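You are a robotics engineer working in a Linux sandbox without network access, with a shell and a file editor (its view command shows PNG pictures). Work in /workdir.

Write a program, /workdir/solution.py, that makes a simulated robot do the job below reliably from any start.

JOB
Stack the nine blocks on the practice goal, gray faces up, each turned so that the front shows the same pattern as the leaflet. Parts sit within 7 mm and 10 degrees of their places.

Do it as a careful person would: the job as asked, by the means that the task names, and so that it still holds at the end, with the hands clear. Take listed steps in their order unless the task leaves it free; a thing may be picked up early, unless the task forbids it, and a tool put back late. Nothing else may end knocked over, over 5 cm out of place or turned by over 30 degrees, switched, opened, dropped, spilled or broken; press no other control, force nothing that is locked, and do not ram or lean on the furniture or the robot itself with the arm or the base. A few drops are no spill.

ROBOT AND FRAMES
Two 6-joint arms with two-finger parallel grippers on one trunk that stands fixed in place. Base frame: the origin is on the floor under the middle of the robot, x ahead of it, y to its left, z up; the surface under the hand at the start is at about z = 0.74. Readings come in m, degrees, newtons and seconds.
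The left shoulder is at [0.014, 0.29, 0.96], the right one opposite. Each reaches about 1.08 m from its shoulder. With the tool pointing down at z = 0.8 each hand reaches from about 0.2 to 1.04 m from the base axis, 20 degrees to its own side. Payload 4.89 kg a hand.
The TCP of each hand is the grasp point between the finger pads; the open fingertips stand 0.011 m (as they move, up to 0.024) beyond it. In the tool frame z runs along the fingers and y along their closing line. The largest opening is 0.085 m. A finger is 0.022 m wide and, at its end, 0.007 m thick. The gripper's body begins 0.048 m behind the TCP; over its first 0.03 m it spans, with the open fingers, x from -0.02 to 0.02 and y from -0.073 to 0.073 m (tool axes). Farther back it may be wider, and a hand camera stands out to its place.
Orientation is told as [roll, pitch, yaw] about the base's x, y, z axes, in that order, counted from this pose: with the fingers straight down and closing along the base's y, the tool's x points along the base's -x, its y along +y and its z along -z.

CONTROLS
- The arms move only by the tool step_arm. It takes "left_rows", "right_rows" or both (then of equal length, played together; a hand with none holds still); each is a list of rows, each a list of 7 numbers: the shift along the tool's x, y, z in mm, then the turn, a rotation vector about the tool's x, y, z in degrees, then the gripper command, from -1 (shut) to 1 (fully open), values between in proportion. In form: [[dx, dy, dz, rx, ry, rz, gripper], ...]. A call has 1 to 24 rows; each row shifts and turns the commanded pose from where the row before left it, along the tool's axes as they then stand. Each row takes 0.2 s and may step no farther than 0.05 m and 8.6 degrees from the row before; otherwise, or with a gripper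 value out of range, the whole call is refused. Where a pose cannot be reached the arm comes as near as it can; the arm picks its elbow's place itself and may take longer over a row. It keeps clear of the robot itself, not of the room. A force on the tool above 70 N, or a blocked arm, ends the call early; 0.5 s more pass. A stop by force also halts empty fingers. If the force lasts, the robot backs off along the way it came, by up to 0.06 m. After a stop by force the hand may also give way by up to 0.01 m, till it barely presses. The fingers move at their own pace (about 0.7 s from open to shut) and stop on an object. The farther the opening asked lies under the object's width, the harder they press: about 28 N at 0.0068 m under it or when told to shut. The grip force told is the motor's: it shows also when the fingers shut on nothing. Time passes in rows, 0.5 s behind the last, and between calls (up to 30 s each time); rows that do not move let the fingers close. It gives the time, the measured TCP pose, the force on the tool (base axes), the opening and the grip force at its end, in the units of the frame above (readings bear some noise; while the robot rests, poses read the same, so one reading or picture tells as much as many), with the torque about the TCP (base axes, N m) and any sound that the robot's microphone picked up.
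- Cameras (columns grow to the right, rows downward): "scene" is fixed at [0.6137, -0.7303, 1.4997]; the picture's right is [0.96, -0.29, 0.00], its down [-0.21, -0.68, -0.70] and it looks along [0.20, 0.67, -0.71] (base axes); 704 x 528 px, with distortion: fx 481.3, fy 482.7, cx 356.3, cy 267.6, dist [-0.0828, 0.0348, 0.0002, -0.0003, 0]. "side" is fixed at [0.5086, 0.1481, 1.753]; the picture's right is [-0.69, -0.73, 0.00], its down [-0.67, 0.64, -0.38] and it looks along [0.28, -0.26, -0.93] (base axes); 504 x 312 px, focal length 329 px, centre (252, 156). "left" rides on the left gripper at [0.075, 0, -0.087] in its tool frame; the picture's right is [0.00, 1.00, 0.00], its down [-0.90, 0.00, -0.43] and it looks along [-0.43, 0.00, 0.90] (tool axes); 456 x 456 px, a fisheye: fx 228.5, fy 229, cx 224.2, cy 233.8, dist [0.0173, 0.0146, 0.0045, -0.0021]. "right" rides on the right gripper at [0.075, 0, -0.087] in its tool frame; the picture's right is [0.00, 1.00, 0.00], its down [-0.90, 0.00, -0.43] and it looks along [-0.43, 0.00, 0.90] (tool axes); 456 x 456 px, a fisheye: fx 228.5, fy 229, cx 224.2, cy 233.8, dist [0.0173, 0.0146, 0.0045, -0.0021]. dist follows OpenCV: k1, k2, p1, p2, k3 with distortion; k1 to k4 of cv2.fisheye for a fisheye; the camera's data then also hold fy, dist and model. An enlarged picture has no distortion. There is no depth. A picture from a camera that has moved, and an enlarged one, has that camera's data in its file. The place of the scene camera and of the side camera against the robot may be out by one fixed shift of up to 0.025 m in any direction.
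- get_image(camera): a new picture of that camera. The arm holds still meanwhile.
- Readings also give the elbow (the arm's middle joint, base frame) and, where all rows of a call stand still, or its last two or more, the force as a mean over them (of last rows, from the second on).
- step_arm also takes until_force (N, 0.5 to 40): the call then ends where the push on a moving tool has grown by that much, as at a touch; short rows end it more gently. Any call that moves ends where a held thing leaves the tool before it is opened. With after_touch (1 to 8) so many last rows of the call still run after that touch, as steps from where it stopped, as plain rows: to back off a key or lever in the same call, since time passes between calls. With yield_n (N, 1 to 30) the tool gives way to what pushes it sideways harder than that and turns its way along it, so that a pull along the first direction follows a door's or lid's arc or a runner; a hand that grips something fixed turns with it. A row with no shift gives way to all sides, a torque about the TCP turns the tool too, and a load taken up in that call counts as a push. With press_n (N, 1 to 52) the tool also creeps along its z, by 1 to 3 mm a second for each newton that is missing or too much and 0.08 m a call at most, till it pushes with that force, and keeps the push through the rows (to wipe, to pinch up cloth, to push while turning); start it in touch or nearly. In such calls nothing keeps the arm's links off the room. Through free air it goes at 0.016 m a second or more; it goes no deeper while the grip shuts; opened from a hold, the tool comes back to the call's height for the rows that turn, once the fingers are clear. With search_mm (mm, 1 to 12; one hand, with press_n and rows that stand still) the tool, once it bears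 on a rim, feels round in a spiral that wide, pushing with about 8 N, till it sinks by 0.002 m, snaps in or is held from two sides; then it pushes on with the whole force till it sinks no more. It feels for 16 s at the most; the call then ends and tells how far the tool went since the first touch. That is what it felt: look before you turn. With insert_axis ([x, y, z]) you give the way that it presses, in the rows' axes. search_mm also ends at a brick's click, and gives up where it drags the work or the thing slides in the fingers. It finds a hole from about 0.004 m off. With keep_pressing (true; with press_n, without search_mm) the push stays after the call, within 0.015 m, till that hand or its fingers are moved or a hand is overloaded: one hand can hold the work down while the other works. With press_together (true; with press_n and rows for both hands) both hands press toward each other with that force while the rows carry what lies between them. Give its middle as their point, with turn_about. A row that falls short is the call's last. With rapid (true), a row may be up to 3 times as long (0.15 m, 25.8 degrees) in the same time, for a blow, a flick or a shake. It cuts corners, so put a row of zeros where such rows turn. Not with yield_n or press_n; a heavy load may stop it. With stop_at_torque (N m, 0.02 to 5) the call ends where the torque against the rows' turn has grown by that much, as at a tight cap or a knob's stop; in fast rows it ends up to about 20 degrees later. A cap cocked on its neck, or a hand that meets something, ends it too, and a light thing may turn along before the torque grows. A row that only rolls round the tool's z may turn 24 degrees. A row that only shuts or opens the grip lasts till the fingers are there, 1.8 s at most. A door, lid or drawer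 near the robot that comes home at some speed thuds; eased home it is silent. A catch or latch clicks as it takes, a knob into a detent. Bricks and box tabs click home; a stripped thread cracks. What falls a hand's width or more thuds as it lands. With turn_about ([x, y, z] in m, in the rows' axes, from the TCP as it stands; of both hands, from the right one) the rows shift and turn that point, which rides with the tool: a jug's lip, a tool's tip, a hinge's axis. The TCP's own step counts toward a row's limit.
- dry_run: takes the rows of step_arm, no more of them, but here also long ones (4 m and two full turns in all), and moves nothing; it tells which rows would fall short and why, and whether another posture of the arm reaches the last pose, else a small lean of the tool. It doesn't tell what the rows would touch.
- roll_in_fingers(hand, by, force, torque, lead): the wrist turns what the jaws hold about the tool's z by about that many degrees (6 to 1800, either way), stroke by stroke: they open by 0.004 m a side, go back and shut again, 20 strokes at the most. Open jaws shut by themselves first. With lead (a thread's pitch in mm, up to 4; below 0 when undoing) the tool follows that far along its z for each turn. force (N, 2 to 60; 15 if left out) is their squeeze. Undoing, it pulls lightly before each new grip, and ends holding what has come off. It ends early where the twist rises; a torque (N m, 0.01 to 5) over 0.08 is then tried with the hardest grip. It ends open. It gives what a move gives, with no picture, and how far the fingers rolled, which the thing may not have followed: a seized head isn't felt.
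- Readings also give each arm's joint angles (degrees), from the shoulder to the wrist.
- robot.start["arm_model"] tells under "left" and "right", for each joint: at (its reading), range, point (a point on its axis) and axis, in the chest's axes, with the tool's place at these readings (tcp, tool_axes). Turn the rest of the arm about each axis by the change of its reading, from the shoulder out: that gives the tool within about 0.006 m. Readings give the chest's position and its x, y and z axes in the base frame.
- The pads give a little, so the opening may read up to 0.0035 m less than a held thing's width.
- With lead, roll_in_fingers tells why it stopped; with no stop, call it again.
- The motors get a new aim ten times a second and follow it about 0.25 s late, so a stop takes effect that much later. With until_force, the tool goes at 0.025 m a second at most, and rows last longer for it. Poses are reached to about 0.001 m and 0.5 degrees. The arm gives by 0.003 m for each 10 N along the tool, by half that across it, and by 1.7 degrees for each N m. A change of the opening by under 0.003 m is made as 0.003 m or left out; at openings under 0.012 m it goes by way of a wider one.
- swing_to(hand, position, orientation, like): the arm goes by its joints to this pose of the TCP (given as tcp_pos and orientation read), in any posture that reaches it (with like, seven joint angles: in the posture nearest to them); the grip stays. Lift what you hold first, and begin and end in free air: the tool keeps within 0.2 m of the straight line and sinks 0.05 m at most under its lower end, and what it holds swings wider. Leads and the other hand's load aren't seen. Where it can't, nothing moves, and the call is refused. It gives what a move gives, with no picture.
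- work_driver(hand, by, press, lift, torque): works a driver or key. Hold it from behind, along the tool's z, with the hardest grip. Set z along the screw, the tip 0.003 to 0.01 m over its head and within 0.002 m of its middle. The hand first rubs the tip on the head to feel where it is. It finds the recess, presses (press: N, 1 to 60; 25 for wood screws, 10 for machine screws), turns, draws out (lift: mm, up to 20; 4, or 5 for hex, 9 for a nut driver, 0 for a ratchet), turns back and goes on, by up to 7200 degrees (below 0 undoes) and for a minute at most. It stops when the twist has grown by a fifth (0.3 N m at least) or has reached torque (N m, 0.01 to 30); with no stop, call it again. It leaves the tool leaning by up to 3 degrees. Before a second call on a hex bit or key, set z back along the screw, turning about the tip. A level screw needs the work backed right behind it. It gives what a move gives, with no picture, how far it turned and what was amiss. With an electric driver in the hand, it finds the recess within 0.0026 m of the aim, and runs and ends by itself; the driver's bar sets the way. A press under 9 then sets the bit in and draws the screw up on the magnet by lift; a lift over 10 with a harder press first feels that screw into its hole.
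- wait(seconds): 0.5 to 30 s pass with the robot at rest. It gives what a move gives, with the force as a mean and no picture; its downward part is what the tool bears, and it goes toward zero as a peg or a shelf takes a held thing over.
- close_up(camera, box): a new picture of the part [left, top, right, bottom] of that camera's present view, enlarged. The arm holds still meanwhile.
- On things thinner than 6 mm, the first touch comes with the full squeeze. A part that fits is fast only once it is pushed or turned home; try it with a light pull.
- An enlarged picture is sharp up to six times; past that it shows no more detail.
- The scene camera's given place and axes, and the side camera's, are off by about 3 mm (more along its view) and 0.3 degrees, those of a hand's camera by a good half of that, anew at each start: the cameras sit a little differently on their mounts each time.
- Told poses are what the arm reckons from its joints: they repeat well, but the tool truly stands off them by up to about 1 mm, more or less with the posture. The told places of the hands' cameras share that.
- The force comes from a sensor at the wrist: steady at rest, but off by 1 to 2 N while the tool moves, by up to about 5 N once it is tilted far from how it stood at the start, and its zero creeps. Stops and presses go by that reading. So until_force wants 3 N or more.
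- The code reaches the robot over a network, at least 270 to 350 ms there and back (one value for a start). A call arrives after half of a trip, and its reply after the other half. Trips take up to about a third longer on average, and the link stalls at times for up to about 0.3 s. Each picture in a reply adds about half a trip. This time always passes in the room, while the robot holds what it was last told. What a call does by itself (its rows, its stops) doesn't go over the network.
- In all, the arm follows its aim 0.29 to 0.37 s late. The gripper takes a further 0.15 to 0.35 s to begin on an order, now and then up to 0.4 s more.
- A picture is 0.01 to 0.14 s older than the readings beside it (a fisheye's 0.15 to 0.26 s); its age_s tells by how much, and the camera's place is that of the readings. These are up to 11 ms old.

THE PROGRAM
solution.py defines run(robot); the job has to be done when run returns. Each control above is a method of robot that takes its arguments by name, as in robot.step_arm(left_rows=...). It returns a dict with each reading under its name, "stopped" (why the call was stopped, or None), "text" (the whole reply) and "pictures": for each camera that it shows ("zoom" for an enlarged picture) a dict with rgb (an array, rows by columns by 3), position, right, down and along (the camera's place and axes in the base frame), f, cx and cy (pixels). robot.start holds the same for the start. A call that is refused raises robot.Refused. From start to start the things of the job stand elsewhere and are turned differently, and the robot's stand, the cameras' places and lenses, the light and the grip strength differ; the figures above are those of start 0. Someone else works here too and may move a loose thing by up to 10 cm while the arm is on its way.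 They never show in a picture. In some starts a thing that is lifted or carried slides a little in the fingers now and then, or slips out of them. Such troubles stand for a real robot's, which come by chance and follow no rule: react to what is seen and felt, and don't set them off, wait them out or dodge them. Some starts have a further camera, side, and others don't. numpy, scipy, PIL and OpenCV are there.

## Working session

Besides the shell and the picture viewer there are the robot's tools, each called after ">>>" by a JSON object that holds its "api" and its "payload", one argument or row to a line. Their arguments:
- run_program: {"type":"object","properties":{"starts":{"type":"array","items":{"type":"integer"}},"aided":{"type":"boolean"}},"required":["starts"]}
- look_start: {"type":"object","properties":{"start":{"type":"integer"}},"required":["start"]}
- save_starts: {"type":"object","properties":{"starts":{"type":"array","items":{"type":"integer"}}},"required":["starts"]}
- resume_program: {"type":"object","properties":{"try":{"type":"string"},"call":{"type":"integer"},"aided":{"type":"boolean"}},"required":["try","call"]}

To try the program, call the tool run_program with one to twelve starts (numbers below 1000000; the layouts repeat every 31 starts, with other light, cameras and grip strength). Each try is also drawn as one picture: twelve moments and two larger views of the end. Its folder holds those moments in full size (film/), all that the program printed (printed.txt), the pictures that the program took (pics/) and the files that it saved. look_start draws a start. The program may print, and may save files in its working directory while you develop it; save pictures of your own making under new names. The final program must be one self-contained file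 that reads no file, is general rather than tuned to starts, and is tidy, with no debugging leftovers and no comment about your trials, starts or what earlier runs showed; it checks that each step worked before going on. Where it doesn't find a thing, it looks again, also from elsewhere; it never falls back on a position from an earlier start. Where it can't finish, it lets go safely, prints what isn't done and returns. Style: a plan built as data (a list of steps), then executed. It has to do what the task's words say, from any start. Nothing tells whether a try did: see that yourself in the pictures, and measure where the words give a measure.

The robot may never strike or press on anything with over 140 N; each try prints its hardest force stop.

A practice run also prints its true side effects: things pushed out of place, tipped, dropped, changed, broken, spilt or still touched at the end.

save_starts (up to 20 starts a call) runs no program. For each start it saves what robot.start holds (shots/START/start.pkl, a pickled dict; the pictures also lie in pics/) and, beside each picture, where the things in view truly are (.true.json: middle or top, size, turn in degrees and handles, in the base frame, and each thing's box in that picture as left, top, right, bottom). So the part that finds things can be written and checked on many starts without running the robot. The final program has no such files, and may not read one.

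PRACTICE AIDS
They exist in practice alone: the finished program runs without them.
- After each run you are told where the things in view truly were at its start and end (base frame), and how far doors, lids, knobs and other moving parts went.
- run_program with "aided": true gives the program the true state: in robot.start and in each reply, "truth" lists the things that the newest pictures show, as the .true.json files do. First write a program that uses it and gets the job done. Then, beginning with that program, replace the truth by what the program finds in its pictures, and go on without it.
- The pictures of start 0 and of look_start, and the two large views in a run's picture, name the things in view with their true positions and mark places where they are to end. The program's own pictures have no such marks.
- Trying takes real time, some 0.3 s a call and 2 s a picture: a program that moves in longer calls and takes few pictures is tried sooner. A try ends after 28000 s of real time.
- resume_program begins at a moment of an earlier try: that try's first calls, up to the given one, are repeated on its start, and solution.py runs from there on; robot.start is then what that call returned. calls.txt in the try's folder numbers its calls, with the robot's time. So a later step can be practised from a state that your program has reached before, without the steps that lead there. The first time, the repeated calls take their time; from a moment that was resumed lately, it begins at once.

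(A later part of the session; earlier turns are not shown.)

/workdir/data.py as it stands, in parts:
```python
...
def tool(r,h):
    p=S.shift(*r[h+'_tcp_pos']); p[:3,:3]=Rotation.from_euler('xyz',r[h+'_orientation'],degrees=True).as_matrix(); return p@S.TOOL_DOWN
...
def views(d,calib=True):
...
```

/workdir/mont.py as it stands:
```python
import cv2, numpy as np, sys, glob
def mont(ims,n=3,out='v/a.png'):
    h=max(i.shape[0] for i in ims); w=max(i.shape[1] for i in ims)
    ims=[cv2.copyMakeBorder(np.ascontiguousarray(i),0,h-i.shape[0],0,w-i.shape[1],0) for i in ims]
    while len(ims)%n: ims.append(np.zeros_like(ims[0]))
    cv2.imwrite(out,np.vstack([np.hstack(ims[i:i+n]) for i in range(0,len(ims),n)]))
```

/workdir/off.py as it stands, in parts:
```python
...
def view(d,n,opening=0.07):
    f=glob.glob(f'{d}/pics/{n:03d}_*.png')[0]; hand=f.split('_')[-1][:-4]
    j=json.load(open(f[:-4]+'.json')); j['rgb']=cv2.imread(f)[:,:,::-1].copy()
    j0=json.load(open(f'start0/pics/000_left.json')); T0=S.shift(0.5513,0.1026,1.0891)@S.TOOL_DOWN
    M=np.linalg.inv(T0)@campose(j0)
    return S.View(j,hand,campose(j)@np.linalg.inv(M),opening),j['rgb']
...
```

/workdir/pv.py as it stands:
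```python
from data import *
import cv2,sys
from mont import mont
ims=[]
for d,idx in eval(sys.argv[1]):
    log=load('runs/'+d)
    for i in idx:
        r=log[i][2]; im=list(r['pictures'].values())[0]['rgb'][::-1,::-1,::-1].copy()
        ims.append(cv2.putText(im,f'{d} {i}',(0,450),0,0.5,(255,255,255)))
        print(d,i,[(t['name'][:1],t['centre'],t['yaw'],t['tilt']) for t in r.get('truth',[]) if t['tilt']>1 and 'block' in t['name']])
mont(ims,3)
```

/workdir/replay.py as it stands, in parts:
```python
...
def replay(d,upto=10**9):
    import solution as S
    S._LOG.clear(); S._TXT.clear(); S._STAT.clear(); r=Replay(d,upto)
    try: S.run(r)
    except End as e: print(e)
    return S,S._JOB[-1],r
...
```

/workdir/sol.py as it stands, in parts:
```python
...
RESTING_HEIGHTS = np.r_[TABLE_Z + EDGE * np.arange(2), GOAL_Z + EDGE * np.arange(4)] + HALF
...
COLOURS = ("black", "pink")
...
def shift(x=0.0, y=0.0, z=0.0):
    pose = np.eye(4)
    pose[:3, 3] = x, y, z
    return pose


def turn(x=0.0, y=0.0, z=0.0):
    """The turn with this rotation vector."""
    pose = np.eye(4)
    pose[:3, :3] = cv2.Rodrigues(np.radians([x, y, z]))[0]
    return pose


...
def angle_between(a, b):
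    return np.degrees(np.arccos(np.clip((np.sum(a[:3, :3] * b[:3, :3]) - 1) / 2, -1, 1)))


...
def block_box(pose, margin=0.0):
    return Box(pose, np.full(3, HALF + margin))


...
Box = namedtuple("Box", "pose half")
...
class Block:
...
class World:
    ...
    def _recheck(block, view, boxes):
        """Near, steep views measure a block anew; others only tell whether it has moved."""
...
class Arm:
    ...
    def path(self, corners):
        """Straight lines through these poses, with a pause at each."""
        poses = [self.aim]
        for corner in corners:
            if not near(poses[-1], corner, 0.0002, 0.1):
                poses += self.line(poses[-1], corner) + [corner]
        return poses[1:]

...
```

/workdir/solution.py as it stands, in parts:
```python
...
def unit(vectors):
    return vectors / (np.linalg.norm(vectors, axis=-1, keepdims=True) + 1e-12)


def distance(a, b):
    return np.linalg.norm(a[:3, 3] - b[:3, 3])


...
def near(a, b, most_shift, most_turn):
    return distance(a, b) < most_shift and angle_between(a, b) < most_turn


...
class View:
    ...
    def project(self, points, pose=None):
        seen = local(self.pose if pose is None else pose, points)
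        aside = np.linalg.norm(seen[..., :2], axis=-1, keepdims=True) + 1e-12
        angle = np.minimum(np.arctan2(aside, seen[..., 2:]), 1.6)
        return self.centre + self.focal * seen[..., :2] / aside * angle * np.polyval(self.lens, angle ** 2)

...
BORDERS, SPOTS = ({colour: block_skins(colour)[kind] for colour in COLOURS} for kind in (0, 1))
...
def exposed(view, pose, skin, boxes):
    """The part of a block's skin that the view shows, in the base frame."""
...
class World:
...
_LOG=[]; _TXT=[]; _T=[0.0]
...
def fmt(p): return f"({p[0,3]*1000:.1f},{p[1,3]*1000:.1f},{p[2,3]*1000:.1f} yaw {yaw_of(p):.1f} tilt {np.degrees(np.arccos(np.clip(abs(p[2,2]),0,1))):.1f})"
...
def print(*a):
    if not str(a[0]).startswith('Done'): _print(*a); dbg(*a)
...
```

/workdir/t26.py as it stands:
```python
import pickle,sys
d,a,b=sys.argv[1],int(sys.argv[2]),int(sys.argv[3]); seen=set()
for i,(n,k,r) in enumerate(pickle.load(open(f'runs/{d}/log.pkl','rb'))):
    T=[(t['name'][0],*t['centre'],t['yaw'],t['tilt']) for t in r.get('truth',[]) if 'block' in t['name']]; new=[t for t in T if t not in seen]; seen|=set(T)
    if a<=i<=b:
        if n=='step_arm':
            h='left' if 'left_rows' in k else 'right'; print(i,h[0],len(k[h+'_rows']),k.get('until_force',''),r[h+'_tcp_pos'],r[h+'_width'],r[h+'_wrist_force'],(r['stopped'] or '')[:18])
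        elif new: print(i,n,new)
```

```bash
cd /workdir && cat src/b_vision.py
```

```text
# ------------------------------------------------------------------ pictures

WOOD, GRAY, PINK, BLACK = range(4)
PAINT = {"black": BLACK, "pink": PINK}
PALETTE = np.array([[170.0, 134, 76], [152, 149, 136], [180, 55, 67]])      # wood, gray, pink
FAR = 2.0


class View:
    """A hand camera's picture, split into the colours of the job.

    `share` holds how surely each pixel is wood, gray, pink or black; `signal` holds a quantity for
    each that is linear in the pixel values, so that its steepest rise marks the colour's border.
    """

    def __init__(self, picture, hand, tool, opening):
        self.hand, self.tool = hand, tool
        self.told_pose = np.eye(4)
        self.told_pose[:3] = np.column_stack([picture[k] for k in ("right", "down", "along", "position")])
        self.pose = self.told_pose
        self.focal = np.array([picture["f"], picture["fy"]])
        self.centre = np.array([picture["cx"], picture["cy"]]) - 0.5
        self.lens = np.r_[np.asarray(picture["dist"])[::-1], 1.0]
        self._split_colours(cv2.GaussianBlur(picture["rgb"].astype(np.float32), (0, 0), 0.6))
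        self._mask_gripper(opening)

    def _split_colours(self, rgb):
        red, green, blue = np.moveaxis(rgb, -1, 0)
        wooden = (green > 50) & (red < 250) & (red > 1.08 * green) & (red < 1.55 * green) & (blue < 0.72 * green)
        table = np.median(rgb[wooden], axis=0) if wooden.sum() > 500 else PALETTE[0]
        mix = (rgb * PALETTE[0] / table) @ inverse(PALETTE)
        light = mix.sum(axis=-1)
        wood, gray, pink = np.moveaxis(mix, -1, 0)
        dark = np.clip((0.34 - light) / 0.12, 0, 1)[..., None]
        hues = np.clip((mix / np.maximum(light, 0.05)[..., None] - [0.2, 0.45, 0.25]) / 0.35, 0, 1)
        self.share = np.dstack([hues * (1 - dark), dark]).astype(np.float32)
        self.signal = np.dstack([light, (gray - wood - pink) / 1.5, pink, -light]).astype(np.float32)

    def _mask_gripper(self, opening):
        """Work out how far each pixel sees before it meets the gripper."""
        self.free_range = np.zeros(self.share.shape[:2], np.float32)
        cv2.circle(self.free_range, tuple(map(int, self.centre)), int(1.12 * self.focal[0]), FAR, -1)
        ball = unit(np.array([p for p in itertools.product((-1.0, 0.0, 1.0), repeat=3) if any(p)]))
        parts = [apply(self.tool, middle + (radius + 0.0015) * ball)
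                 for *middle, radius in gripper_spheres(opening) if middle[0] < 0.04]
        ranges = np.linalg.norm(parts - self.eye, axis=-1).min(axis=1)
        for index in np.argsort(-ranges):
            outline = cv2.convexHull(self.project(parts[index]).astype(np.int32))
            cv2.fillConvexPoly(self.free_range, outline, ranges[index])

    @property
    def eye(self):
        return self.pose[:3, 3]

    def project(self, points, pose=None):
        seen = local(self.pose if pose is None else pose, points)
        aside = np.linalg.norm(seen[..., :2], axis=-1, keepdims=True) + 1e-12
        angle = np.minimum(np.arctan2(aside, seen[..., 2:]), 1.6)
        return self.centre + self.focal * seen[..., :2] / aside * angle * np.polyval(self.lens, angle ** 2)

    def rays(self, pixels):
        """The directions, in the base frame, in which these pixels look."""
        aside = (pixels - self.centre) / self.focal
        angles = np.linspace(0, 1.6, 80)
        angle = np.interp(np.linalg.norm(aside, axis=1), angles * np.polyval(self.lens, angles ** 2), angles)
        return np.column_stack([unit(aside) * np.sin(angle)[:, None], np.cos(angle)]) @ self.pose[:3, :3].T

    @staticmethod
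    def read(layer, pixels):
        grid = np.float32(pixels if pixels.ndim == 3 else pixels[None])
        values = cv2.remap(layer, grid[..., 0], grid[..., 1], cv2.INTER_LINEAR)
        return values if pixels.ndim == 3 else values[0]

    def shows(self, points, boxes=()):
        shown = self.read(self.free_range, self.project(points)) > np.linalg.norm(points - self.eye, axis=-1)
        for box in boxes:
            shown &= ~box_hides(box, self.eye, points)
        return shown

    def search_across(self, points, tangents, inwards, channels, kernel, reach):
        """Look across each piece of a line for the peak of the filtered signal.

        Gives the pixels found, the directions searched in, and the heights of the peaks.
        """
        pixels = self.project(points)
        along = unit(self.project(points + 0.001 * tangents) - pixels)
        across = along[:, ::-1] * [1, -1]
        across *= np.sign(np.sum(across * (self.project(points + 0.001 * inwards) - pixels), axis=1))[:, None]
        rim = len(kernel) // 2
        steps = 0.5 * np.arange(-int(2 * reach) - rim - 1, int(2 * reach) + rim + 2)
        rows = np.arange(len(points))
        profile = self.read(self.signal, pixels[:, None] + steps[:, None] * across[:, None])[rows, :, channels]
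        response = np.lib.stride_tricks.sliding_window_view(profile, len(kernel), axis=1) @ kernel
        before, middle, after = response[:, :-2], response[:, 1:-1], response[:, 2:]
        steps = steps[rim + 1:-rim - 1]
        peaks = np.where((middle >= before) & (middle > after), np.maximum(middle, 0), 0)
        best = np.argmax(np.minimum(peaks, 0.3 + 0.3 * peaks) * (1 - 0.5 * (steps / reach) ** 2), axis=1)
        a, b, c = before[rows, best], middle[rows, best], after[rows, best]
        offsets = steps[best] + np.clip(0.25 * (c - a) / np.maximum(2 * b - a - c, 1e-6), -0.25, 0.25)
        return pixels + offsets[:, None] * across, across, peaks[rows, best]


STEP_KERNEL = np.array([-1.0, -1, -0.5, 0, 0.5, 1, 1]) / 2.5
RIDGE_KERNEL = np.array([-1.0, -1, -1, -0.5, 0, 1, 1.5, 2, 1.5, 1, 0, -0.5, -1, -1, -1]) / 7
CELL = 0.0025


def plane(z):
    """The work area at this height as a grid of points."""
    x, y = np.meshgrid(np.arange(*WORK_AREA[:2], CELL), np.arange(*WORK_AREA[2:], CELL), indexing="ij")
    return np.dstack([x, y, np.full_like(x, z)])


def from_above(view, layer, z):
    """A layer of the picture laid out on a level plane, and where that plane is in view."""
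    grid = plane(z)
    pixels = view.project(grid)
    steep = view.eye[2] - z > 0.35 * np.linalg.norm(grid - view.eye, axis=-1)
    return view.read(layer, pixels), (view.read(view.free_range, pixels) > 0.99 * FAR) & steep


def match(layer, points, weights, yaws, z, least):
    """The poses, best first, at which the weighted sum of the layer over the points peaks."""
    rim = int(np.linalg.norm(points, axis=1).max() / CELL) + 2
    best, best_yaw = np.full(layer.shape, -np.inf, np.float32), np.zeros(layer.shape)
    for yaw in yaws:
        kernel = np.zeros((2 * rim + 1, 2 * rim + 1), np.float32)
        cells = np.rint(points @ turn(z=yaw)[:2, :2].T / CELL).astype(int) + rim
        np.add.at(kernel, tuple(cells.T), weights)
        score = cv2.filter2D(np.float32(layer), -1, kernel, borderType=cv2.BORDER_CONSTANT)
        best_yaw[score > best] = yaw
        best = np.maximum(best, score)
    peaks = np.argwhere((best > least) & (best == cv2.dilate(best, np.ones((13, 13)))))
    grid = plane(z)
    return [shift(*grid[i, j]) @ turn(z=best_yaw[i, j]) for i, j in sorted(peaks, key=lambda p: -best[tuple(p)])]


def outline_pieces(corners, count):
    """Points along a convex polygon's sides, each with its side's direction and the way inward."""
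    corners = np.array(corners, float)
    for a, b in zip(corners, np.roll(corners, -1, axis=0)):
        tangent = unit(b - a)
        inward = corners.mean(axis=0) - a
        for part in np.linspace(0.14, 0.86, count):
            yield a + part * (b - a), tangent, unit(inward - tangent * (inward @ tangent))


def contrast_template(corners, depths):
    """Weights that add up to 1 on a polygon that is filled inside and empty outside."""
    pieces = list(outline_pieces(corners, 16))
    points = [p + sign * depth * inward for sign in (1, -1) for depth in depths for p, _, inward in pieces]
    return np.array(points), np.repeat([1.0, -1.0], len(points) // 2) * 2 / len(points)


# ------------------------------------------------------------------ the goal and the leaflet

def goal_lines():
    """Points on the goal's white lines, with the lines' directions and normals."""
    ends = np.array([-2, -1, 0, 1, 2]) * GOAL_PITCH + [0.0005, 0, 0, 0, -0.0005]
    pieces = [((x, y, 0), (1, 0, 0), (0, 1, 0)) for y in ends for x in np.linspace(-0.018, 0.018, 9)]
    pieces += [((x, (square + part) * GOAL_PITCH, 0), (0, 1, 0), (1, 0, 0))
               for x in (-0.0259, 0.0259) for square in range(-2, 2) for part in np.linspace(0.16, 0.84, 7)]
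    return np.moveaxis(np.array(pieces, float), 1, 0)


def find_goal(views):
    """The rough pose of the goal's top (x to its back, y along the row), or None."""
    total = weight = 0
    for view in views:
        light, shown = from_above(view, view.signal[..., WOOD].copy(), GOAL_Z)
        ground = cv2.morphologyEx(light, cv2.MORPH_OPEN, np.ones((5, 5)))
        total += np.clip((light - ground) / 0.25, 0, 1) * (ground < 0.45) * shown
        weight += shown
    lines = cv2.GaussianBlur(total / np.maximum(weight, 1), (0, 0), 0.7)
    points, _, normals = goal_lines()[..., :2]
    template = np.vstack([points, points + 0.009 * normals, points - 0.009 * normals])
    weights = np.repeat([1, -0.5, -0.5], len(points)) / len(points)
    found = match(lines, template, weights, np.arange(-60, 61, 1.5), GOAL_Z, 0.3)
    return found[0] if found else None


def fit_goal(views, goal, boxes):
    """Fit the goal's pose, and how each camera sits on its mount, to the lines in these views.

    Gives the pose, the mounts by hand, and how many points of the lines were met in each view.
    """
    points, tangents, normals = goal_lines()
    spread = np.r_[0.02, 0.02, 5.0, np.tile([0.0015, 0.0015, 0.003, 0.2, 0.2, 0.2], len(HANDS))]

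    def unpack(scaled):
        x = scaled * spread
        mounts = {hand: shift(*m[:3]) @ turn(*m[3:]) for hand, m in zip(HANDS, x[3:].reshape(-1, 6))}
        return goal @ shift(x[0], x[1]) @ turn(z=x[2]), mounts

    def misses(scaled, sightings):
        pose, mounts = unpack(scaled)
        return [np.sum((view.project(apply(pose, at), view.told_pose @ mounts[view.hand]) - pixels) * across, axis=1)
                for view, at, pixels, across in sightings]

    scaled = np.zeros(len(spread))
    for reach in (9, 5, 3):
        pose, mounts = unpack(scaled)
        sightings = []
        for view in views:
            view.pose = view.told_pose @ mounts[view.hand]
            at, axes = apply(pose, points), pose[:3, :3].T
            pixels, across, height = view.search_across(at, tangents @ axes, normals @ axes, WOOD, RIDGE_KERNEL, reach)
            good = view.shows(at, boxes) & (height > 0.1)
            sightings.append((view, points[good], pixels[good], across[good]))
        scaled = least_squares(lambda s: np.concatenate([*misses(s, sightings), s]), scaled,
                               loss="soft_l1", f_scale=0.7).x
    return (*unpack(scaled), [int(np.sum(np.abs(miss) < 1.2)) for miss in misses(scaled, sightings)])


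def side_contrast(views, sheet):
    """How much whiter the pictures are just inside the side edges of a leaflet at this pose than just outside."""
    lines = [[(0, side * (LEAFLET_SIZE[0] / 2 + outward), z) for side in (-1, 1) for z in np.linspace(0.01, 0.28, 40)]
             for outward in (-0.004, 0.004, 0.015)]
    points, total = apply(sheet, np.array(lines)), 0
    for view in views:
        inside, *outside = view.read(view.signal, view.project(points))[..., GRAY]
        total += np.clip(inside - np.maximum(*outside), -0.6, 0.6)[view.shows(points).all(axis=0)].sum()
    return total


def find_leaflet(views):
    """A box round the leaflet, found by the edge on which it stands, or None."""
    total = weight = 0
    for view in views:
        share, shown = from_above(view, view.share, TABLE_Z)
        total += share * shown[..., None]
        weight += shown[..., None]
    share = total / np.maximum(weight, 1)
    foot = np.roll(share[..., GRAY], -4, axis=0) * np.roll(share[..., WOOD], 4, axis=0)
    width, height = LEAFLET_SIZE
    line = np.array([(x, y) for x in (-0.005, 0, 0.005) for y in np.linspace(-width / 2, width / 2, 120)])
    found = match(foot, line, np.full(len(line), 1 / len(line)), np.arange(-45, 46, 1.5), TABLE_Z, 0.2)
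    face = np.array([(0, y, z) for y in np.linspace(-0.2, 0.2, 30) for z in np.linspace(0.01, 0.28, 20)])
    for pose in found:
        sheet = max((pose @ turn(y=LEAFLET_LEAN) @ shift(y=y) for y in np.linspace(-0.1, 0.1, 101)),
                    key=functools.partial(side_contrast, views))
        at = apply(sheet, face)
        seen = np.vstack([view.read(view.share, view.project(at))[view.shows(at)] for view in views])
        if len(seen) > 100 and seen[:, GRAY].mean() > 0.5 and seen[:, PINK].mean() > 0.004:
            return Box(sheet @ shift(0.02, 0, height / 2), np.array([0.02, width / 2, height / 2]))
    return None


# ------------------------------------------------------------------ blocks in pictures

Skin = namedtuple("Skin", "points tangents inwards normals paints")
Fit = namedtuple("Fit", "pose colour quality")
SQUARE = np.array([(1, 1), (-1, 1), (-1, -1), (1, -1)])


def block_skins(colour):
    """A block's colour borders, and spots inside its coloured and bare patches."""
    patches = []
    half = HALF - PAINT_INSET["gray"]
    for sign in (1, -1):
        corners = [(x * half, y * half, sign * (HALF - GRAY_OVERLAP)) for x, y in SQUARE]
        patches.append((np.array(corners), sign * UP, GRAY))
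    leg = HALF - PAINT_INSET[colour]
    for index, side in enumerate(SIDES):
        y, z = leg * (1 if "right" in side else -1), leg * (1 if "upper" in side else -1)
        facing = turn(z=90 * index)
        for sign, paint in ((1, PAINT[colour]), (-1, WOOD)):
            corners = np.array([(HALF, sign * y, sign * z), (HALF, -y, z), (HALF, y, -z)])
            patches.append((apply(facing, corners), facing[:3, 0], paint))
    borders = [(*piece, normal, paint) for corners, normal, paint in patches if paint != WOOD
               for piece in outline_pieces(corners, 10)]
    spots = [(0.6 * point + 0.4 * corners.mean(axis=0), tangent, inward, normal, paint)
             for corners, normal, paint in patches for point, tangent, inward in outline_pieces(corners, 4)]
    return tuple(Skin(*map(np.array, zip(*rows))) for rows in (borders, spots))


BORDERS, SPOTS = ({colour: block_skins(colour)[kind] for colour in COLOURS} for kind in (0, 1))

# How far a fit may shift and turn a block, along and about three axes.
NUDGED = np.array([0.0012, 0.0012, 0.0003, 0.1, 0.1, 1])        # base axes
RESTING = np.array([0.02, 0.02, 0.0001, 0.05, 0.05, 20])
FREE = np.array([0.005, 0.005, 0.005, 4, 4, 4])
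HELD = np.array([0.0005, 0.0003, 0.0005, 0.1, 0.3, 0.1])        # tool axes
SLID = np.array([0.001, 0.0003, 0.001, 0.1, 1, 0.1])


def exposed(view, pose, skin, boxes):
    """The part of a block's skin that the view shows, in the base frame."""
    points, axes = apply(pose, skin.points), pose[:3, :3].T
    sight = view.eye - points
    facing = np.sum(unit(sight) * (skin.normals @ axes), axis=1)
    pixels_wide = facing * EDGE * view.focal[0] / np.linalg.norm(sight, axis=1)
    keep = (facing > 0.15) & (pixels_wide > 8) & view.shows(points, boxes)
    return Skin(points[keep], *(vectors[keep] @ axes for vectors in skin[1:4]), skin.paints[keep])


def agreement(view, pose, colour, boxes):
    """For each spot of the block that is in view, how well the picture has its colour there."""
    spots = exposed(view, pose, SPOTS[colour], boxes)
    if not len(spots.points):
        return np.zeros(0)
    pixels = view.project(spots.points)
    share, gray = view.read(view.share, pixels), spots.paints == GRAY
    shaded = gray & (distance(pose, view.tool) < EDGE)
    tinted_by_table = gray & (spots.normals[:, 2] < 0.5) & (view.read(view.signal, pixels)[:, GRAY] > -0.2)
    return np.maximum(share[np.arange(len(share)), spots.paints] + shaded * share[:, BLACK], 0.85 * tinted_by_table)


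def pattern_votes(views, pose, boxes):
    """How well each colour (rows) and quarter turn about the gray axis (columns) fits the pictures."""
    votes = np.array([[sum(agreement(view, pose @ turn(z=90 * quarter), colour, boxes).sum() for view in views)
                       for quarter in range(4)] for colour in COLOURS])
    return votes - votes.max()


def likeliest(views, pose, boxes, bias=0):
    """The block's pose, turned to the pattern that fits the pictures best, and its colour."""
    colour, quarter = np.unravel_index(np.argmax(pattern_votes(views, pose, boxes) + bias), (len(COLOURS), 4))
    return pose @ turn(z=90 * quarter), COLOURS[colour]


class Outline:
    """The colour borders that a picture shows within some metres (slack) of where a block has them."""

    def __init__(self, view, pose, skin, slack):
        self.view, self.skin, self.on_block = view, skin, local(pose, skin.points)
        self.per_metre = view.focal[0] / distance(pose, view.pose)
        self.reach = max(self.per_metre * slack, 2.5)
        self.pixels, self.across, self.height = view.search_across(*skin[:3], skin.paints, STEP_KERNEL, self.reach)

    def misses(self, pose):
        return np.sum((self.view.project(apply(pose, self.on_block)) - self.pixels) * self.across, axis=1)

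    def weights(self, misses, part_of_reach):
        return np.clip((self.height - 0.05) / 0.2, 0, 1) / (1 + (misses / (part_of_reach * self.reach)) ** 2)

    def share_met(self, pose):
        """The share of the borders that lie as the pose has them; some may blend in with the background."""
        met = (self.height > 0.1) & (np.abs(self.misses(pose)) < max(1.2, 0.001 * self.per_metre))
        outside = self.view.project(self.skin.points) - (2 + self.reach) * self.across
        blends_in = self.view.read(self.view.share, outside)[np.arange(len(met)), self.skin.paints] > 0.5
        return met.sum() / max(np.sum(met | ~blends_in), 0.75 * len(met))


def fit_block(views, pose, colour, boxes, freedom, axes=np.eye(4), slack=0.007):
    """Lay a block's colour borders on the pictures. The quality, 0 to 1, is that in the worst of them."""
    frame = placed(axes, pose[:3, 3])
    in_frame = inverse(frame) @ pose

    def moved(scaled):
        x = scaled * freedom
        return frame @ shift(*x[:3]) @ turn(*x[3:]) @ in_frame

    scaled = np.zeros(6)
    for narrowing in (1, 0.8, 0.5, 0.3, 0.2):
        fitted = moved(scaled)
        skins = [exposed(view, fitted, BORDERS[colour], boxes) for view in views]
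        if min(len(skin.points) for skin in skins) < 12:
            return Fit(pose, colour, 0.0)
        outlines = [Outline(view, fitted, skin, slack * narrowing) for view, skin in zip(views, skins)]
        steps = [moved(scaled + step) for step in 1e-3 * np.eye(6)]
        slopes = np.hstack([[outline.misses(step) for step in steps] - outline.misses(fitted) for outline in outlines])
        slopes /= 1e-3
        for part_of_reach in (0.6, 0.3, 0.2):
            misses = [outline.misses(moved(scaled)) for outline in outlines]
            weighted = slopes * np.hstack([o.weights(miss, part_of_reach) for o, miss in zip(outlines, misses)])
            scaled -= np.linalg.solve(weighted @ slopes.T + np.eye(6), weighted @ np.hstack(misses) + scaled)
    fitted = moved(scaled)
    spots = [agreement(view, fitted, colour, boxes) for view in views]
    return Fit(fitted, colour, min(o.share_met(fitted) * s.sum() / max(len(s), 1) for o, s in zip(outlines, spots)))


def fit_held_block(view, expected, colour, boxes):
    """The pose of a block between the fingers, where it may have slid and turned."""
    firm = fit_block([view], expected, colour, boxes, HELD, view.tool, slack=0.002)
    if firm.quality > 0.85:
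        return firm.pose

    def oddness(pose):
        """A block slides downward much more readily than it turns or goes aside."""
        x, y, z = pose[:3, 3] - expected[:3, 3]
        return 0.01 * angle_between(pose, expected) + 45 * (np.hypot(x, y) + max(z, 0))

    guesses = [placed(turn(*angle * view.tool[:3, 1]) @ expected, expected[:3, 3] - down * UP)
               for down in np.linspace(0, 0.044, 12) for angle in range(-24, 25, 6)]
    guesses.sort(key=lambda guess: oddness(guess) - np.sum(agreement(view, guess, colour, boxes) - 0.9) / 20)
    fits = [fit_block([view], guess, colour, boxes, SLID, view.tool, slack=0.004) for guess in guesses[:20]]
    fits = [firm] + [fit for fit in fits if fit.quality > 0.45]
    evidence = np.sqrt([1 + len(exposed(view, fit.pose, BORDERS[colour], boxes).points) for fit in fits])
    handicaps = [-0.15] + [oddness(fit.pose) for fit in fits[1:]]
    return fits[np.argmax([fit.quality for fit in fits] * evidence / evidence.max() - handicaps)].pose


def has_room(pose, boxes):
    """Whether a block at this pose is between the table and the stack's top, and roughly clear of the boxes."""
    middle = pose[:3, 3]
    return TABLE_Z < middle[2] < RESTING_HEIGHTS[-1] + HALF and all(
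        box_distance(box, middle) > HALF - 0.012 for box in boxes)


def is_borne(pose, boxes):
    """Whether a level block at this pose stands on the table or on one of the boxes."""
    foot = pose[:3, 3] - HALF * UP
    return foot[2] < TABLE_Z + 0.004 or any(
        abs(box.pose[2, 3] + box.half[2] - foot[2]) < 0.004 and box_distance(box, foot) < 0.012 for box in boxes)


def in_plain_view(view, fit, boxes):
    borders = exposed(view, fit.pose, BORDERS[fit.colour], boxes)
    return distance(fit.pose, view.pose) < 0.55 and len(borders.points) >= 28


def upright_blocks(view, boxes, supports):
    """Fits of the blocks, other than the boxes, that show a level gray top."""
    square = contrast_template(HALF * SQUARE, (0.003, 0.006))
    for z in RESTING_HEIGHTS:
        gray, shown = from_above(view, view.share[..., GRAY].copy(), z + HALF)
        for guess in match(gray * shown, *square, np.arange(0, 90, 7.5), z, 0.42):
            if has_room(guess, boxes) and is_borne(guess, supports):
                rough = fit_block([view], *likeliest([view], guess, boxes), boxes, RESTING)
                yield fit_block([view], *likeliest([view], rough.pose, boxes), boxes, RESTING)


def poses_behind_triangle(view, contour, colour):
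    """The poses in which a block would show its triangle as this contour, if that is one."""
    rays = view.rays(contour)
    facing = swing(UP, unit(rays.mean(axis=0)))[:3, :3]
    flat = np.float32(1000 * (rays @ facing)[:, :2] / (rays @ facing)[:, 2:])
    area, corners = cv2.minEnclosingTriangle(cv2.convexHull(flat))
    if cv2.contourArea(flat) < 0.72 * area:
        return []
    leg, corners, poses = HALF - PAINT_INSET[colour], np.float64(corners).reshape(3, 2) / 1000, []
    for (corner, *ends), sign in itertools.product(itertools.permutations(corners), (1, -1)):
        legs = (ends - corner).T / (2 * leg)
        if np.linalg.det(legs) < 0:
            _, (scale, shortened), (_, steepest) = np.linalg.svd(legs)
            y, z = (facing @ np.vstack([legs, sign * np.sqrt(scale ** 2 - shortened ** 2) * steepest])).T / scale
            face = shift(*view.eye + facing @ np.r_[corners.mean(axis=0), 1] / scale + (y + z) * leg / 3)
            face[:3, :3] = np.column_stack([np.cross(y, z), y, z])
            poses += [face @ shift(x=-HALF) @ way for way in (turn(), turn(x=-90) @ turn(z=180))]
    return poses


def fallen_blocks(view, boxes):
    """Fits of the blocks, other than the boxes, that show a triangle, however and wherever they lie."""
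    for colour in COLOURS:
        paint = cv2.resize(view.share[..., PAINT[colour]] * (view.free_range == FAR), None, fx=3, fy=3)
        for contour in cv2.findContours(np.uint8(paint > 0.4), cv2.RETR_LIST, cv2.CHAIN_APPROX_NONE)[0]:
            if 300 < cv2.contourArea(contour) < 60000:
                guesses = [pose for pose in poses_behind_triangle(view, (contour[:, 0] - 1) / 3, colour)
                           if has_room(pose, boxes)]
                guesses.sort(key=lambda guess: -np.sum(agreement(view, guess, colour, boxes) - 0.6))
                for guess in guesses[:3]:
                    rough = fit_block([view], guess, colour, boxes, FREE)
                    yield fit_block([view], rough.pose, colour, boxes, FREE)
```

```bash
cd /workdir && cat replay.py data.py; grep goal runs/016_start109/dbg.txt | cut -c1-200; python3 pv.py "(('016_start109',(7,9,12,14,180,182,185,206,299)),)"; python3 t26.py 016_start109 176 186
```

```text
import pickle, glob, cv2, sys, numpy as np
def load(d):
    log=pickle.load(open(d+'/log.pkl','rb'))
    fs=sorted((f for f in glob.glob(d+'/pics/*.png') if '/000_' not in f),key=lambda f:int(f.split('/')[-1].split('_')[0])); k=0
    for n,a,r in log[1:]:
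        for c,p in r['pictures'].items():
            assert c in fs[k]; p['rgb']=cv2.imread(fs[k])[:,:,::-1].copy(); k+=1
    return log
class End(BaseException): pass
class Replay:
    replay=True
    class Refused(Exception): pass
    def __init__(s,d,upto=10**9): s.log=load(d); s.start=s.log[0][2]; s.i=0; s.upto=upto
    def __getattr__(s,n):
        def f(**k):
            s.i+=1
            if s.i>=len(s.log) or s.i>s.upto or s.log[s.i][0]!=n or set(k)!=set(s.log[s.i][1]): raise End(f'replay ends at {s.i}')
            return s.log[s.i][2]
        return f
def replay(d,upto=10**9):
    import solution as S
    S._LOG.clear(); S._TXT.clear(); S._STAT.clear(); r=Replay(d,upto)
    try: S.run(r)
    except End as e: print(e)
    return S,S._JOB[-1],r
def sheet(d,a=0,b=10**9,size=228,n=8,out='v/a.png'):
    from mont import mont
    ims=[cv2.putText(cv2.resize(p['rgb'],(size,size),interpolation=cv2.INTER_AREA)[::-1,::-1,::-1].copy(),f'{i}{c[0]}',(0,size-6),0,0.5,(255,255,255)) for i,(_,_,r) in enumerate(load(d)) if a<=i<=b and i for c,p in r['pictures'].items()]
    mont(ims,min(n,len(ims)),out)
if __name__=='__main__':
    S,j,r=replay(sys.argv[1]); print("\n".join(S._TXT))
import numpy as np, glob, pickle, os
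import sol as S
from replay import load
from scipy.spatial.transform import Rotation
np.set_printoptions(precision=2,suppress=True,linewidth=200)
def tool(r,h):
    p=S.shift(*r[h+'_tcp_pos']); p[:3,:3]=Rotation.from_euler('xyz',r[h+'_orientation'],degrees=True).as_matrix(); return p@S.TOOL_DOWN
def truth(r): return [(t['name'].split()[0],S.shift(*t['centre'])@S.turn(z=t['yaw']),t['tilt']) for t in r.get('truth',[]) if 'block' in t['name']]
def views(d,calib=True):
    log=load(d); rd=log[0][2]; items=[]
    for i,(n,k,r) in enumerate(log):
        if 'left_tcp_pos' in r: rd=r
        if n=='get_image': h=k['camera']; items.append((i,r,h,tool(rd,h),rd[h+'_width']))
    first=[S.View(r['pictures'][h],h,t,w) for i,r,h,t,w in items[:6]]
    goal,mounts,met=S.fit_goal(first,S.find_goal(first[:2]),[])
    for i,r,h,t,w in items:
        v=S.View(r['pictures'][h],h,t,w); v.pose=v.told_pose@mounts[h]; v.i=i; v.w=w; v.truth=truth(r); v.rgb=r['pictures'][h]['rgb']; v.goal=goal
        yield v
[300 771s] goal (814.8,-1.2,770.0 yaw -0.0 tilt 0.0) [array([-1.7, -0.2,  0. ]), array([-0.2, -0.1,  6.8])] (1067.8,219.8,863.2 yaw -1.5 tilt 27.0)
016_start109 7 []
016_start109 9 []
016_start109 12 []
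016_start109 14 []
016_start109 180 []
176 r 10  [0.8144, -0.1717, 0.8336] 0.0507 [0.2, 0.9, 0.3] 
177 r 18  [0.8148, -0.0422, 0.9661] 0.0507 [0.0, 0.6, 0.3] 
179 r 5 5.0 [0.8145, -0.0333, 0.9147] 0.0507 [0.5, 1.1, 0.4] 
181 r 4 5.0 [0.8141, -0.0292, 0.9143] 0.0507 [0.2, 0.2, 0.0] 
182 r 12 4.0 [0.8147, -0.0288, 0.9016] 0.0507 [1.0, 0.8, 2.4] stopped in row 10 
183 r 1  [0.8147, -0.0288, 0.9017] 0.0709 [0.5, 0.8, 1.3] 
184 r 4  [0.8146, -0.029, 0.9657] 0.0709 [0.6, 0.8, 0.9] 
186 r 17  [0.549, -0.4688, 1.0026] 0.0709 [0.4, 0.9, 1.1] Traceback (most recent call last):
  File "/workdir/pv.py", line 8, in <module>
    r=log[i][2]; im=list(r['pictures'].values())[0]['rgb'][::-1,::-1,::-1].copy()
                    ~~~~~~~~~~~~~~~~~~~~~~~~~~~~^^^
IndexError: list index out of range
```

View /workdir/v/a.png

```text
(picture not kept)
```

```bash
cd /workdir && python3 pv.py "(('016_start109',(7,9,12,14,178,180,185,206,299)),)" >/dev/null; cat > t33.py <<'E'
import sys,numpy as np
import solution as S
from replay import replay
f=S.World._recheck
def g(block,view,boxes):
    p=block.pose; n=len(S._Q); f(block,view,boxes)
    if not S.near(p,block.pose,0.002,2.5): print(len(S._LOG)-1,view.hand,block.colour,S.fmt(p),'->',S.fmt(block.pose),[round(float(q),2) for q,_ in S._Q[n:]],'away',round(S.distance(p,view.pose),3),'pts',len(S.exposed(view,p,S.BORDERS[block.colour],boxes).points))
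S.World._recheck=staticmethod(g)
replay('runs/'+sys.argv[1],int(sys.argv[2]))
E
timeout 500 python3 t33.py 016_start109 400
```

```text
21 left black (882.8,227.5,765.4 yaw -28.4 tilt 0.0) -> (882.0,229.7,765.4 yaw -28.1 tilt 0.0) [1.0, 1.0] away 0.37 pts 69
23 left black (882.0,229.7,765.4 yaw -28.1 tilt 0.0) -> (884.0,231.0,765.4 yaw -27.6 tilt 0.0) [0.99, 0.99] away 0.306 pts 100
43 left black (639.1,-196.5,765.4 yaw -0.2 tilt 0.0) -> (637.0,-198.2,765.4 yaw -0.2 tilt 0.0) [1.0, 1.0] away 0.174 pts 70
A pink block slipped out of the left hand.
102 left pink (851.2,363.8,765.4 yaw -84.6 tilt 0.0) -> (849.0,361.6,765.4 yaw -85.5 tilt 0.0) [0.98, 0.98] away 0.367 pts 100
102 left black (879.4,436.3,765.4 yaw 97.6 tilt 0.0) -> (877.0,433.6,765.4 yaw 97.0 tilt 0.0) [1.0, 1.0] away 0.422 pts 83
154 left black (877.0,433.6,765.4 yaw 97.0 tilt 0.0) -> (879.2,435.1,765.3 yaw 97.2 tilt 0.0) [0.92, 0.89] away 0.214 pts 51
170 right black (815.0,77.8,795.2 yaw -0.2 tilt 0.0) -> (813.6,80.1,795.2 yaw 0.4 tilt 0.0) [1.0, 1.0] away 0.204 pts 59
170 right black (815.5,25.6,794.8 yaw 179.9 tilt 0.0) -> (814.5,29.9,794.8 yaw -175.5 tilt 0.0) [0.54, 0.93] away 0.224 pts 36
188 left black (813.6,80.1,795.2 yaw 0.4 tilt 0.0) -> (814.5,74.9,795.2 yaw -0.0 tilt 0.0) [0.76, 1.0] away 0.259 pts 35
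206 right pink (690.3,-1.0,765.4 yaw 45.8 tilt 0.0) -> (692.0,0.7,765.4 yaw 45.8 tilt 0.0) [0.86, 0.86] away 0.265 pts 70
211 left pink (692.0,0.7,765.4 yaw 45.8 tilt 0.0) -> (690.5,-1.2,765.4 yaw 45.8 tilt 0.0) [1.0, 1.0] away 0.319 pts 40
229 left black (814.5,29.9,794.8 yaw -175.5 tilt 0.0) -> (815.7,22.9,794.8 yaw -179.6 tilt 0.0) [0.97, 1.0] away 0.153 pts 29
237 right pink (691.3,-1.8,765.3 yaw 45.4 tilt 0.0) -> (690.8,1.7,765.3 yaw 45.6 tilt 0.0) [0.97, 0.97] away 0.166 pts 70
257 left pink (690.8,1.7,765.3 yaw 45.6 tilt 0.0) -> (690.9,-1.1,765.3 yaw 46.0 tilt 0.0) [1.0, 0.99] away 0.173 pts 70
Stopped: the stack's front could not be confirmed.
Not done: check the front against the leaflet's pattern
goal (814.8,-1.2,770.0 yaw -0.0 tilt 0.0) {'moves': 17, 'slides': 4, 'travelfail': 1, 'set_down fail': 1, 'still_there fail': 3, 'pick fail': 2} cpu 123
```

View /workdir/v/a.png

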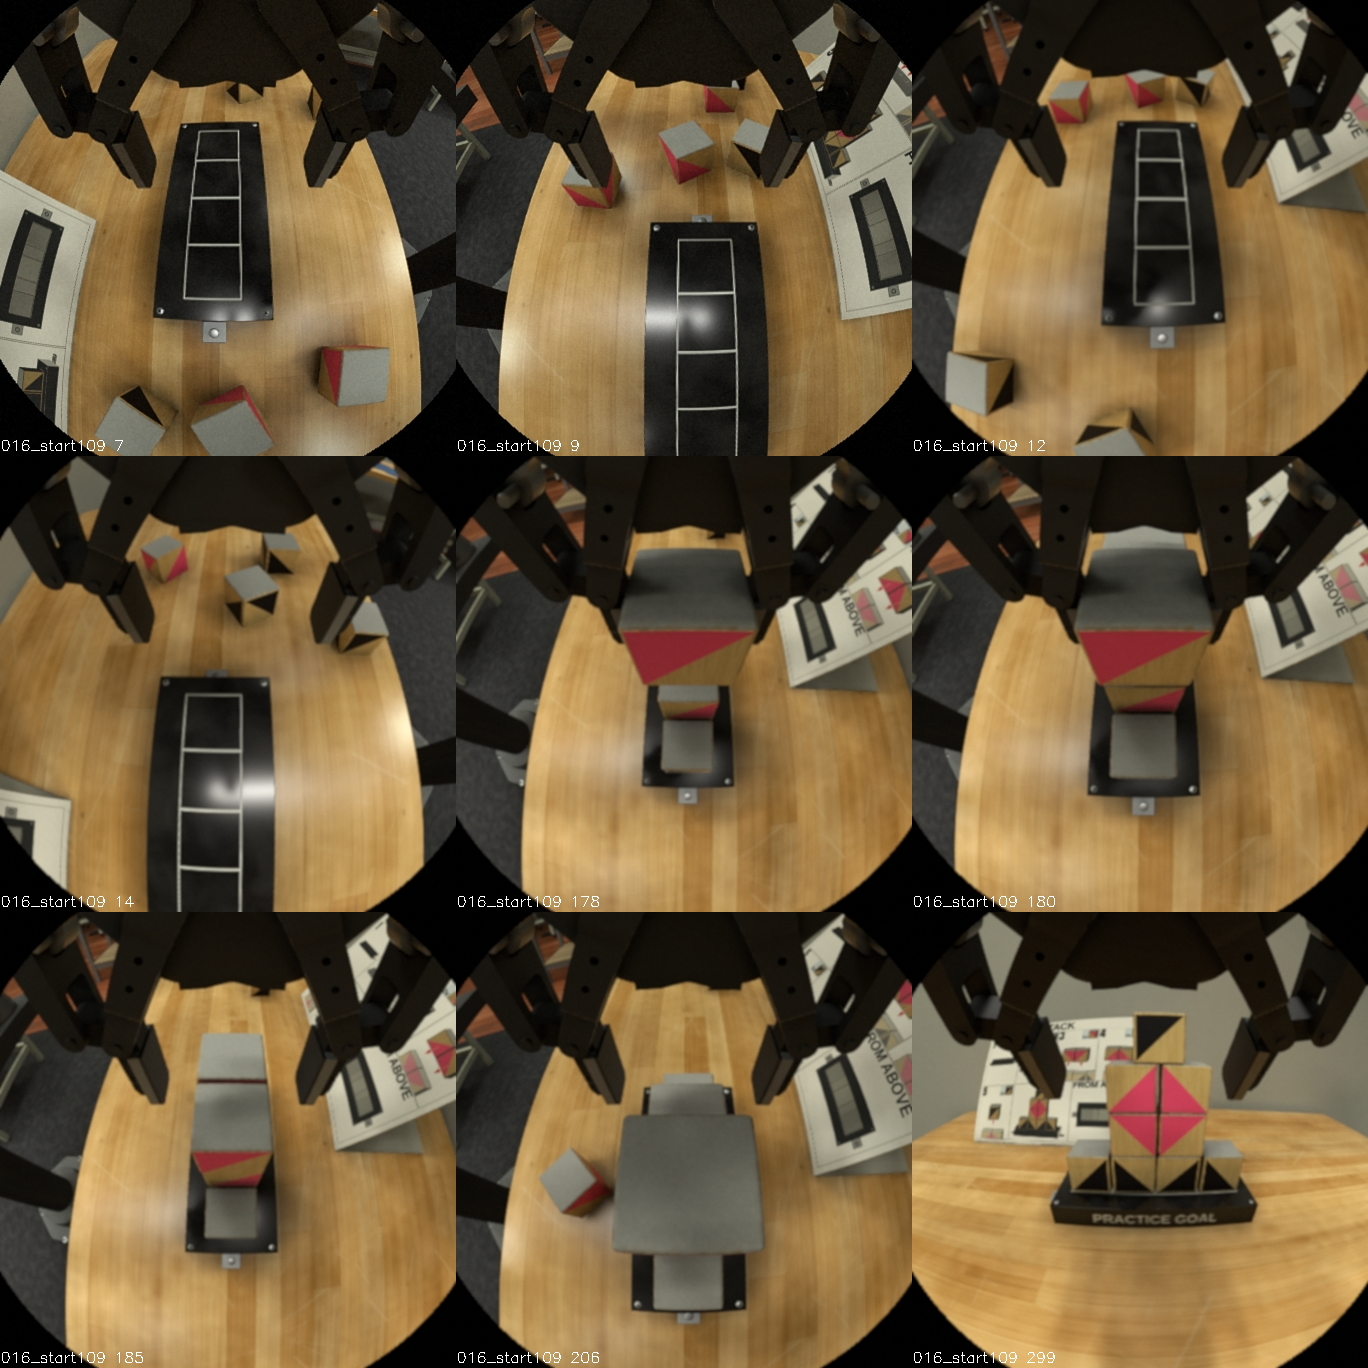

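```bash
cd /workdir && nproc && cat > t34.py <<'E'
from data import *
import sys,multiprocessing as mp,cv2
cv2.setNumThreads(1)
def one(d):
    out=[]; known={}
    for v in views(d):
        g=v.goal; tg=np.array([0.815 if abs(g[0,3]-0.815)<0.02 else 0.865,round(g[1,3]/0.05)*0.05,g[2,3]])
        plate=S.Box(g@S.shift(z=-0.015),S.GOAL_SIZE/2)
        for k,(c,p,tilt) in enumerate(v.truth):
            if tilt>1 or abs(p[0,3]-tg[0])>0.01 or abs(p[1,3]-tg[1])>0.09 or min(abs(S.RESTING_HEIGHTS[2:]-p[2,3]))>0.0012: continue
            if v.w<0.06 and S.distance(p,v.tool)<0.045: continue
            boxes=[plate]+[S.block_box(q) for j,(_,q,_) in enumerate(v.truth) if j!=k]
            b=S.Block(S.shift(*(g[:3,3]-tg))@p,c); b.votes[:]=-20; b.votes[S.COLOURS.index(c),0]=0; b.seen_from=0.17; p0=b.pose
            n=len(S.exposed(v,p0,S.BORDERS[c],boxes).points)
            if n<27: continue
            S.World._recheck(b,v,boxes)
            out.append((d[5:],v.i,c,round(p[1,3]-tg[1],3),round(p[2,3],3),round(S.distance(p,v.pose),3),n,round(1000*S.distance(p0,b.pose),1),round(S.angle_between(p0,b.pose),1),b.last_view is v,b.doubts,round(float(-v.tool[2,2]),2)))
    return out
if __name__=='__main__':
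    ds=[d for r in ('012','013','016') for d in sorted(glob.glob(f'runs/{r}_*')) if os.path.exists(d+'/log.pkl')]
    with mp.Pool() as P: R=[x for o in P.map(one,ds) for x in o]
    pickle.dump(R,open('v/t34.pkl','wb'))
    A=np.array([r[5:] for r in R],float); print(len(R))
    for lo,hi in ((0,.13),(.13,.18),(.18,.22),(.22,.3),(.3,.4),(.4,.5)):
        a=A[(A[:,0]>=lo)&(A[:,0]<hi)]
        print(lo,hi,len(a),'mm',np.percentile(a[:,2],[50,95,99,100]),'deg',np.percentile(a[:,3],[50,95,99,100]),'confirmed',a[:,4].mean().round(3),'doubt',a[:,5].sum())
    for r in R:
        if r[7]>3.5 or r[8]>4 or r[10] or (not r[9] and abs(r[11]-0.74)<0.01): print(*r)
E
OMP_NUM_THREADS=1 timeout 560 python3 t34.py
```

```text
2
2551
0 0.13 116 mm [0.7  1.6  1.88 2.5 ] deg [0.2  0.7  1.17 1.4 ] confirmed 1.0 doubt 0.0
0.13 0.18 607 mm [0.5  1.2  1.59 2.1 ] deg [0.1  0.6  0.99 1.6 ] confirmed 0.997 doubt 0.0
0.18 0.22 570 mm [0.   1.4  1.83 2.8 ] deg [0.  0.7 1.  1.4] confirmed 1.0 doubt 0.0
0.22 0.3 986 mm [0.  0.  0.  5.4] deg [0.  0.  0.  4.8] confirmed 0.999 doubt 0.0
0.3 0.4 263 mm [0. 0. 0. 0.] deg [0. 0. 0. 0.] confirmed 0.985 doubt 0.0
0.4 0.5 9 mm [0. 0. 0. 0.] deg [0. 0. 0. 0.] confirmed 1.0 doubt 0.0
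016_start109 170 black 0.026 0.795 0.223 35 5.4 4.8 True 0 1.0
```

```bash
cd /workdir && cat > t35.py <<'E'
import sys,numpy as np,cv2
import solution as S
from replay import replay
f=S.World._recheck; ims=[]
def g(block,view,boxes):
    p=block.pose; n=len(S._Q); f(block,view,boxes); i=len(S._LOG)-1
    sk=S.exposed(view,p,S.BORDERS[block.colour],boxes)
    if (i==170 and S.angle_between(p,block.pose)>3) or (i>288 and block.last_view is not view):
        print(i,view.hand,block.colour,S.fmt(p),[round(float(q),2) for q,_ in S._Q[n:]],'pts',len(sk.points),'facing',np.unique(np.round(sk.normals@S.unit(view.eye-p[:3,3]),2),return_counts=True))
        im=cv2.resize(S._LOG[-1][2]['pictures'][view.hand]['rgb'][...,::-1],None,fx=5,fy=5,interpolation=cv2.INTER_CUBIC)
        for q in view.project(sk.points): cv2.circle(im,tuple(map(int,(q+0.5)*5)),2,(0,255,0),-1)
        x,y=map(int,view.project(p[:3,3])*5); ims.append(im[y-250:y+250,x-250:x+250][::-1,::-1])
S.World._recheck=staticmethod(g)
np.set_printoptions(precision=2)
replay('runs/016_start109')
cv2.imwrite('v/a.png',np.hstack(ims[:3]))
E
timeout 500 python3 t35.py
```

```text
A pink block slipped out of the left hand.
170 right black (815.5,25.6,794.8 yaw 179.9 tilt 0.0) [0.54, 0.93] pts 36 facing (array([0.46, 0.7 ]), array([10, 26]))
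291 right pink (815.2,-27.8,846.2 yaw 90.2 tilt 0.0) [] pts 24 facing (array([0.93]), array([24]))
293 right pink (815.2,-27.8,846.2 yaw 90.2 tilt 0.0) [] pts 24 facing (array([0.93]), array([24]))
295 right pink (815.2,-27.8,846.2 yaw 90.2 tilt 0.0) [] pts 24 facing (array([0.91]), array([24]))
297 right pink (815.2,-27.8,846.2 yaw 90.2 tilt 0.0) [] pts 23 facing (array([0.93]), array([23]))
299 right pink (815.2,-27.8,846.2 yaw 90.2 tilt 0.0) [] pts 24 facing (array([0.92]), array([24]))
Stopped: the stack's front could not be confirmed.
Not done: check the front against the leaflet's pattern
goal (814.8,-1.2,770.0 yaw -0.0 tilt 0.0) {'moves': 17, 'slides': 4, 'travelfail': 1, 'set_down fail': 1, 'still_there fail': 3, 'pick fail': 2} cpu 129
```

View /workdir/v/a.png

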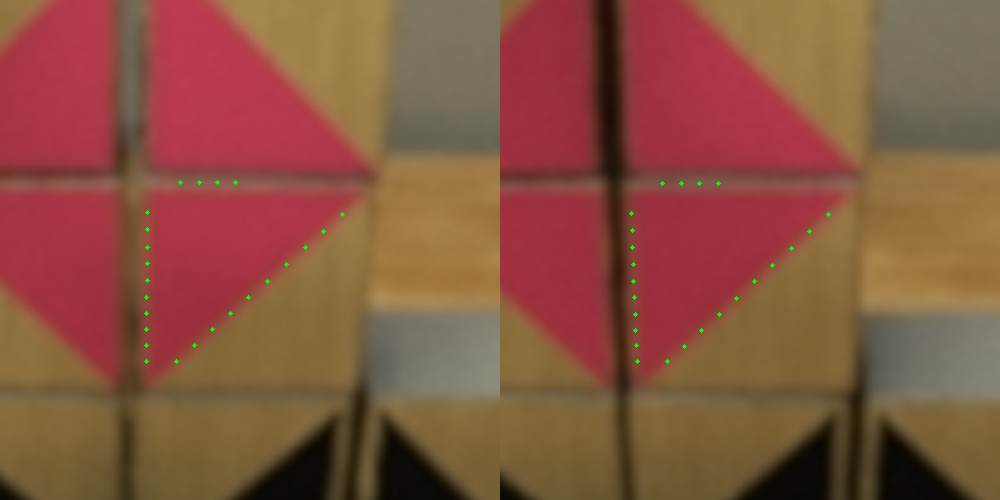

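```bash
cd /workdir && cat > t36.py <<'E'
from data import *
import cv2
for v in views('runs/016_start109'):
    if v.i==170:
        im=cv2.resize(v.rgb[...,::-1],None,fx=6,fy=6,interpolation=cv2.INTER_CUBIC)
        bx=[S.block_box(q) for _,q,_ in v.truth if S.distance(q,S.shift(.8155,.0256,.7948))>0.02]
        for p,c in ((S.shift(.8155,.0256,.7948)@S.turn(z=179.9),(0,255,0)),(S.shift(.8145,.0299,.7948)@S.turn(z=-175.5),(255,128,0))):
            for q in v.project(S.exposed(v,p,S.BORDERS['black'],bx).points): cv2.circle(im,tuple(map(int,(q+0.5)*6)),2,c,-1)
        x,y=map(int,v.project(p[:3,3])*6); print(x/6,y/6,np.degrees(np.arccos(S.unit(p[:3,3]-v.eye)@v.pose[:3,2])))
        x=np.clip(x,228,6*456-228)
        cv2.imwrite('v/a.png',np.hstack([v.rgb[::-1,::-1,::-1],im[y-228:y+228,x-228:x+228][::-1,::-1]]))
E
python3 t36.py
```

```text
-3.0 213.83333333333334 55.37711357986415
```

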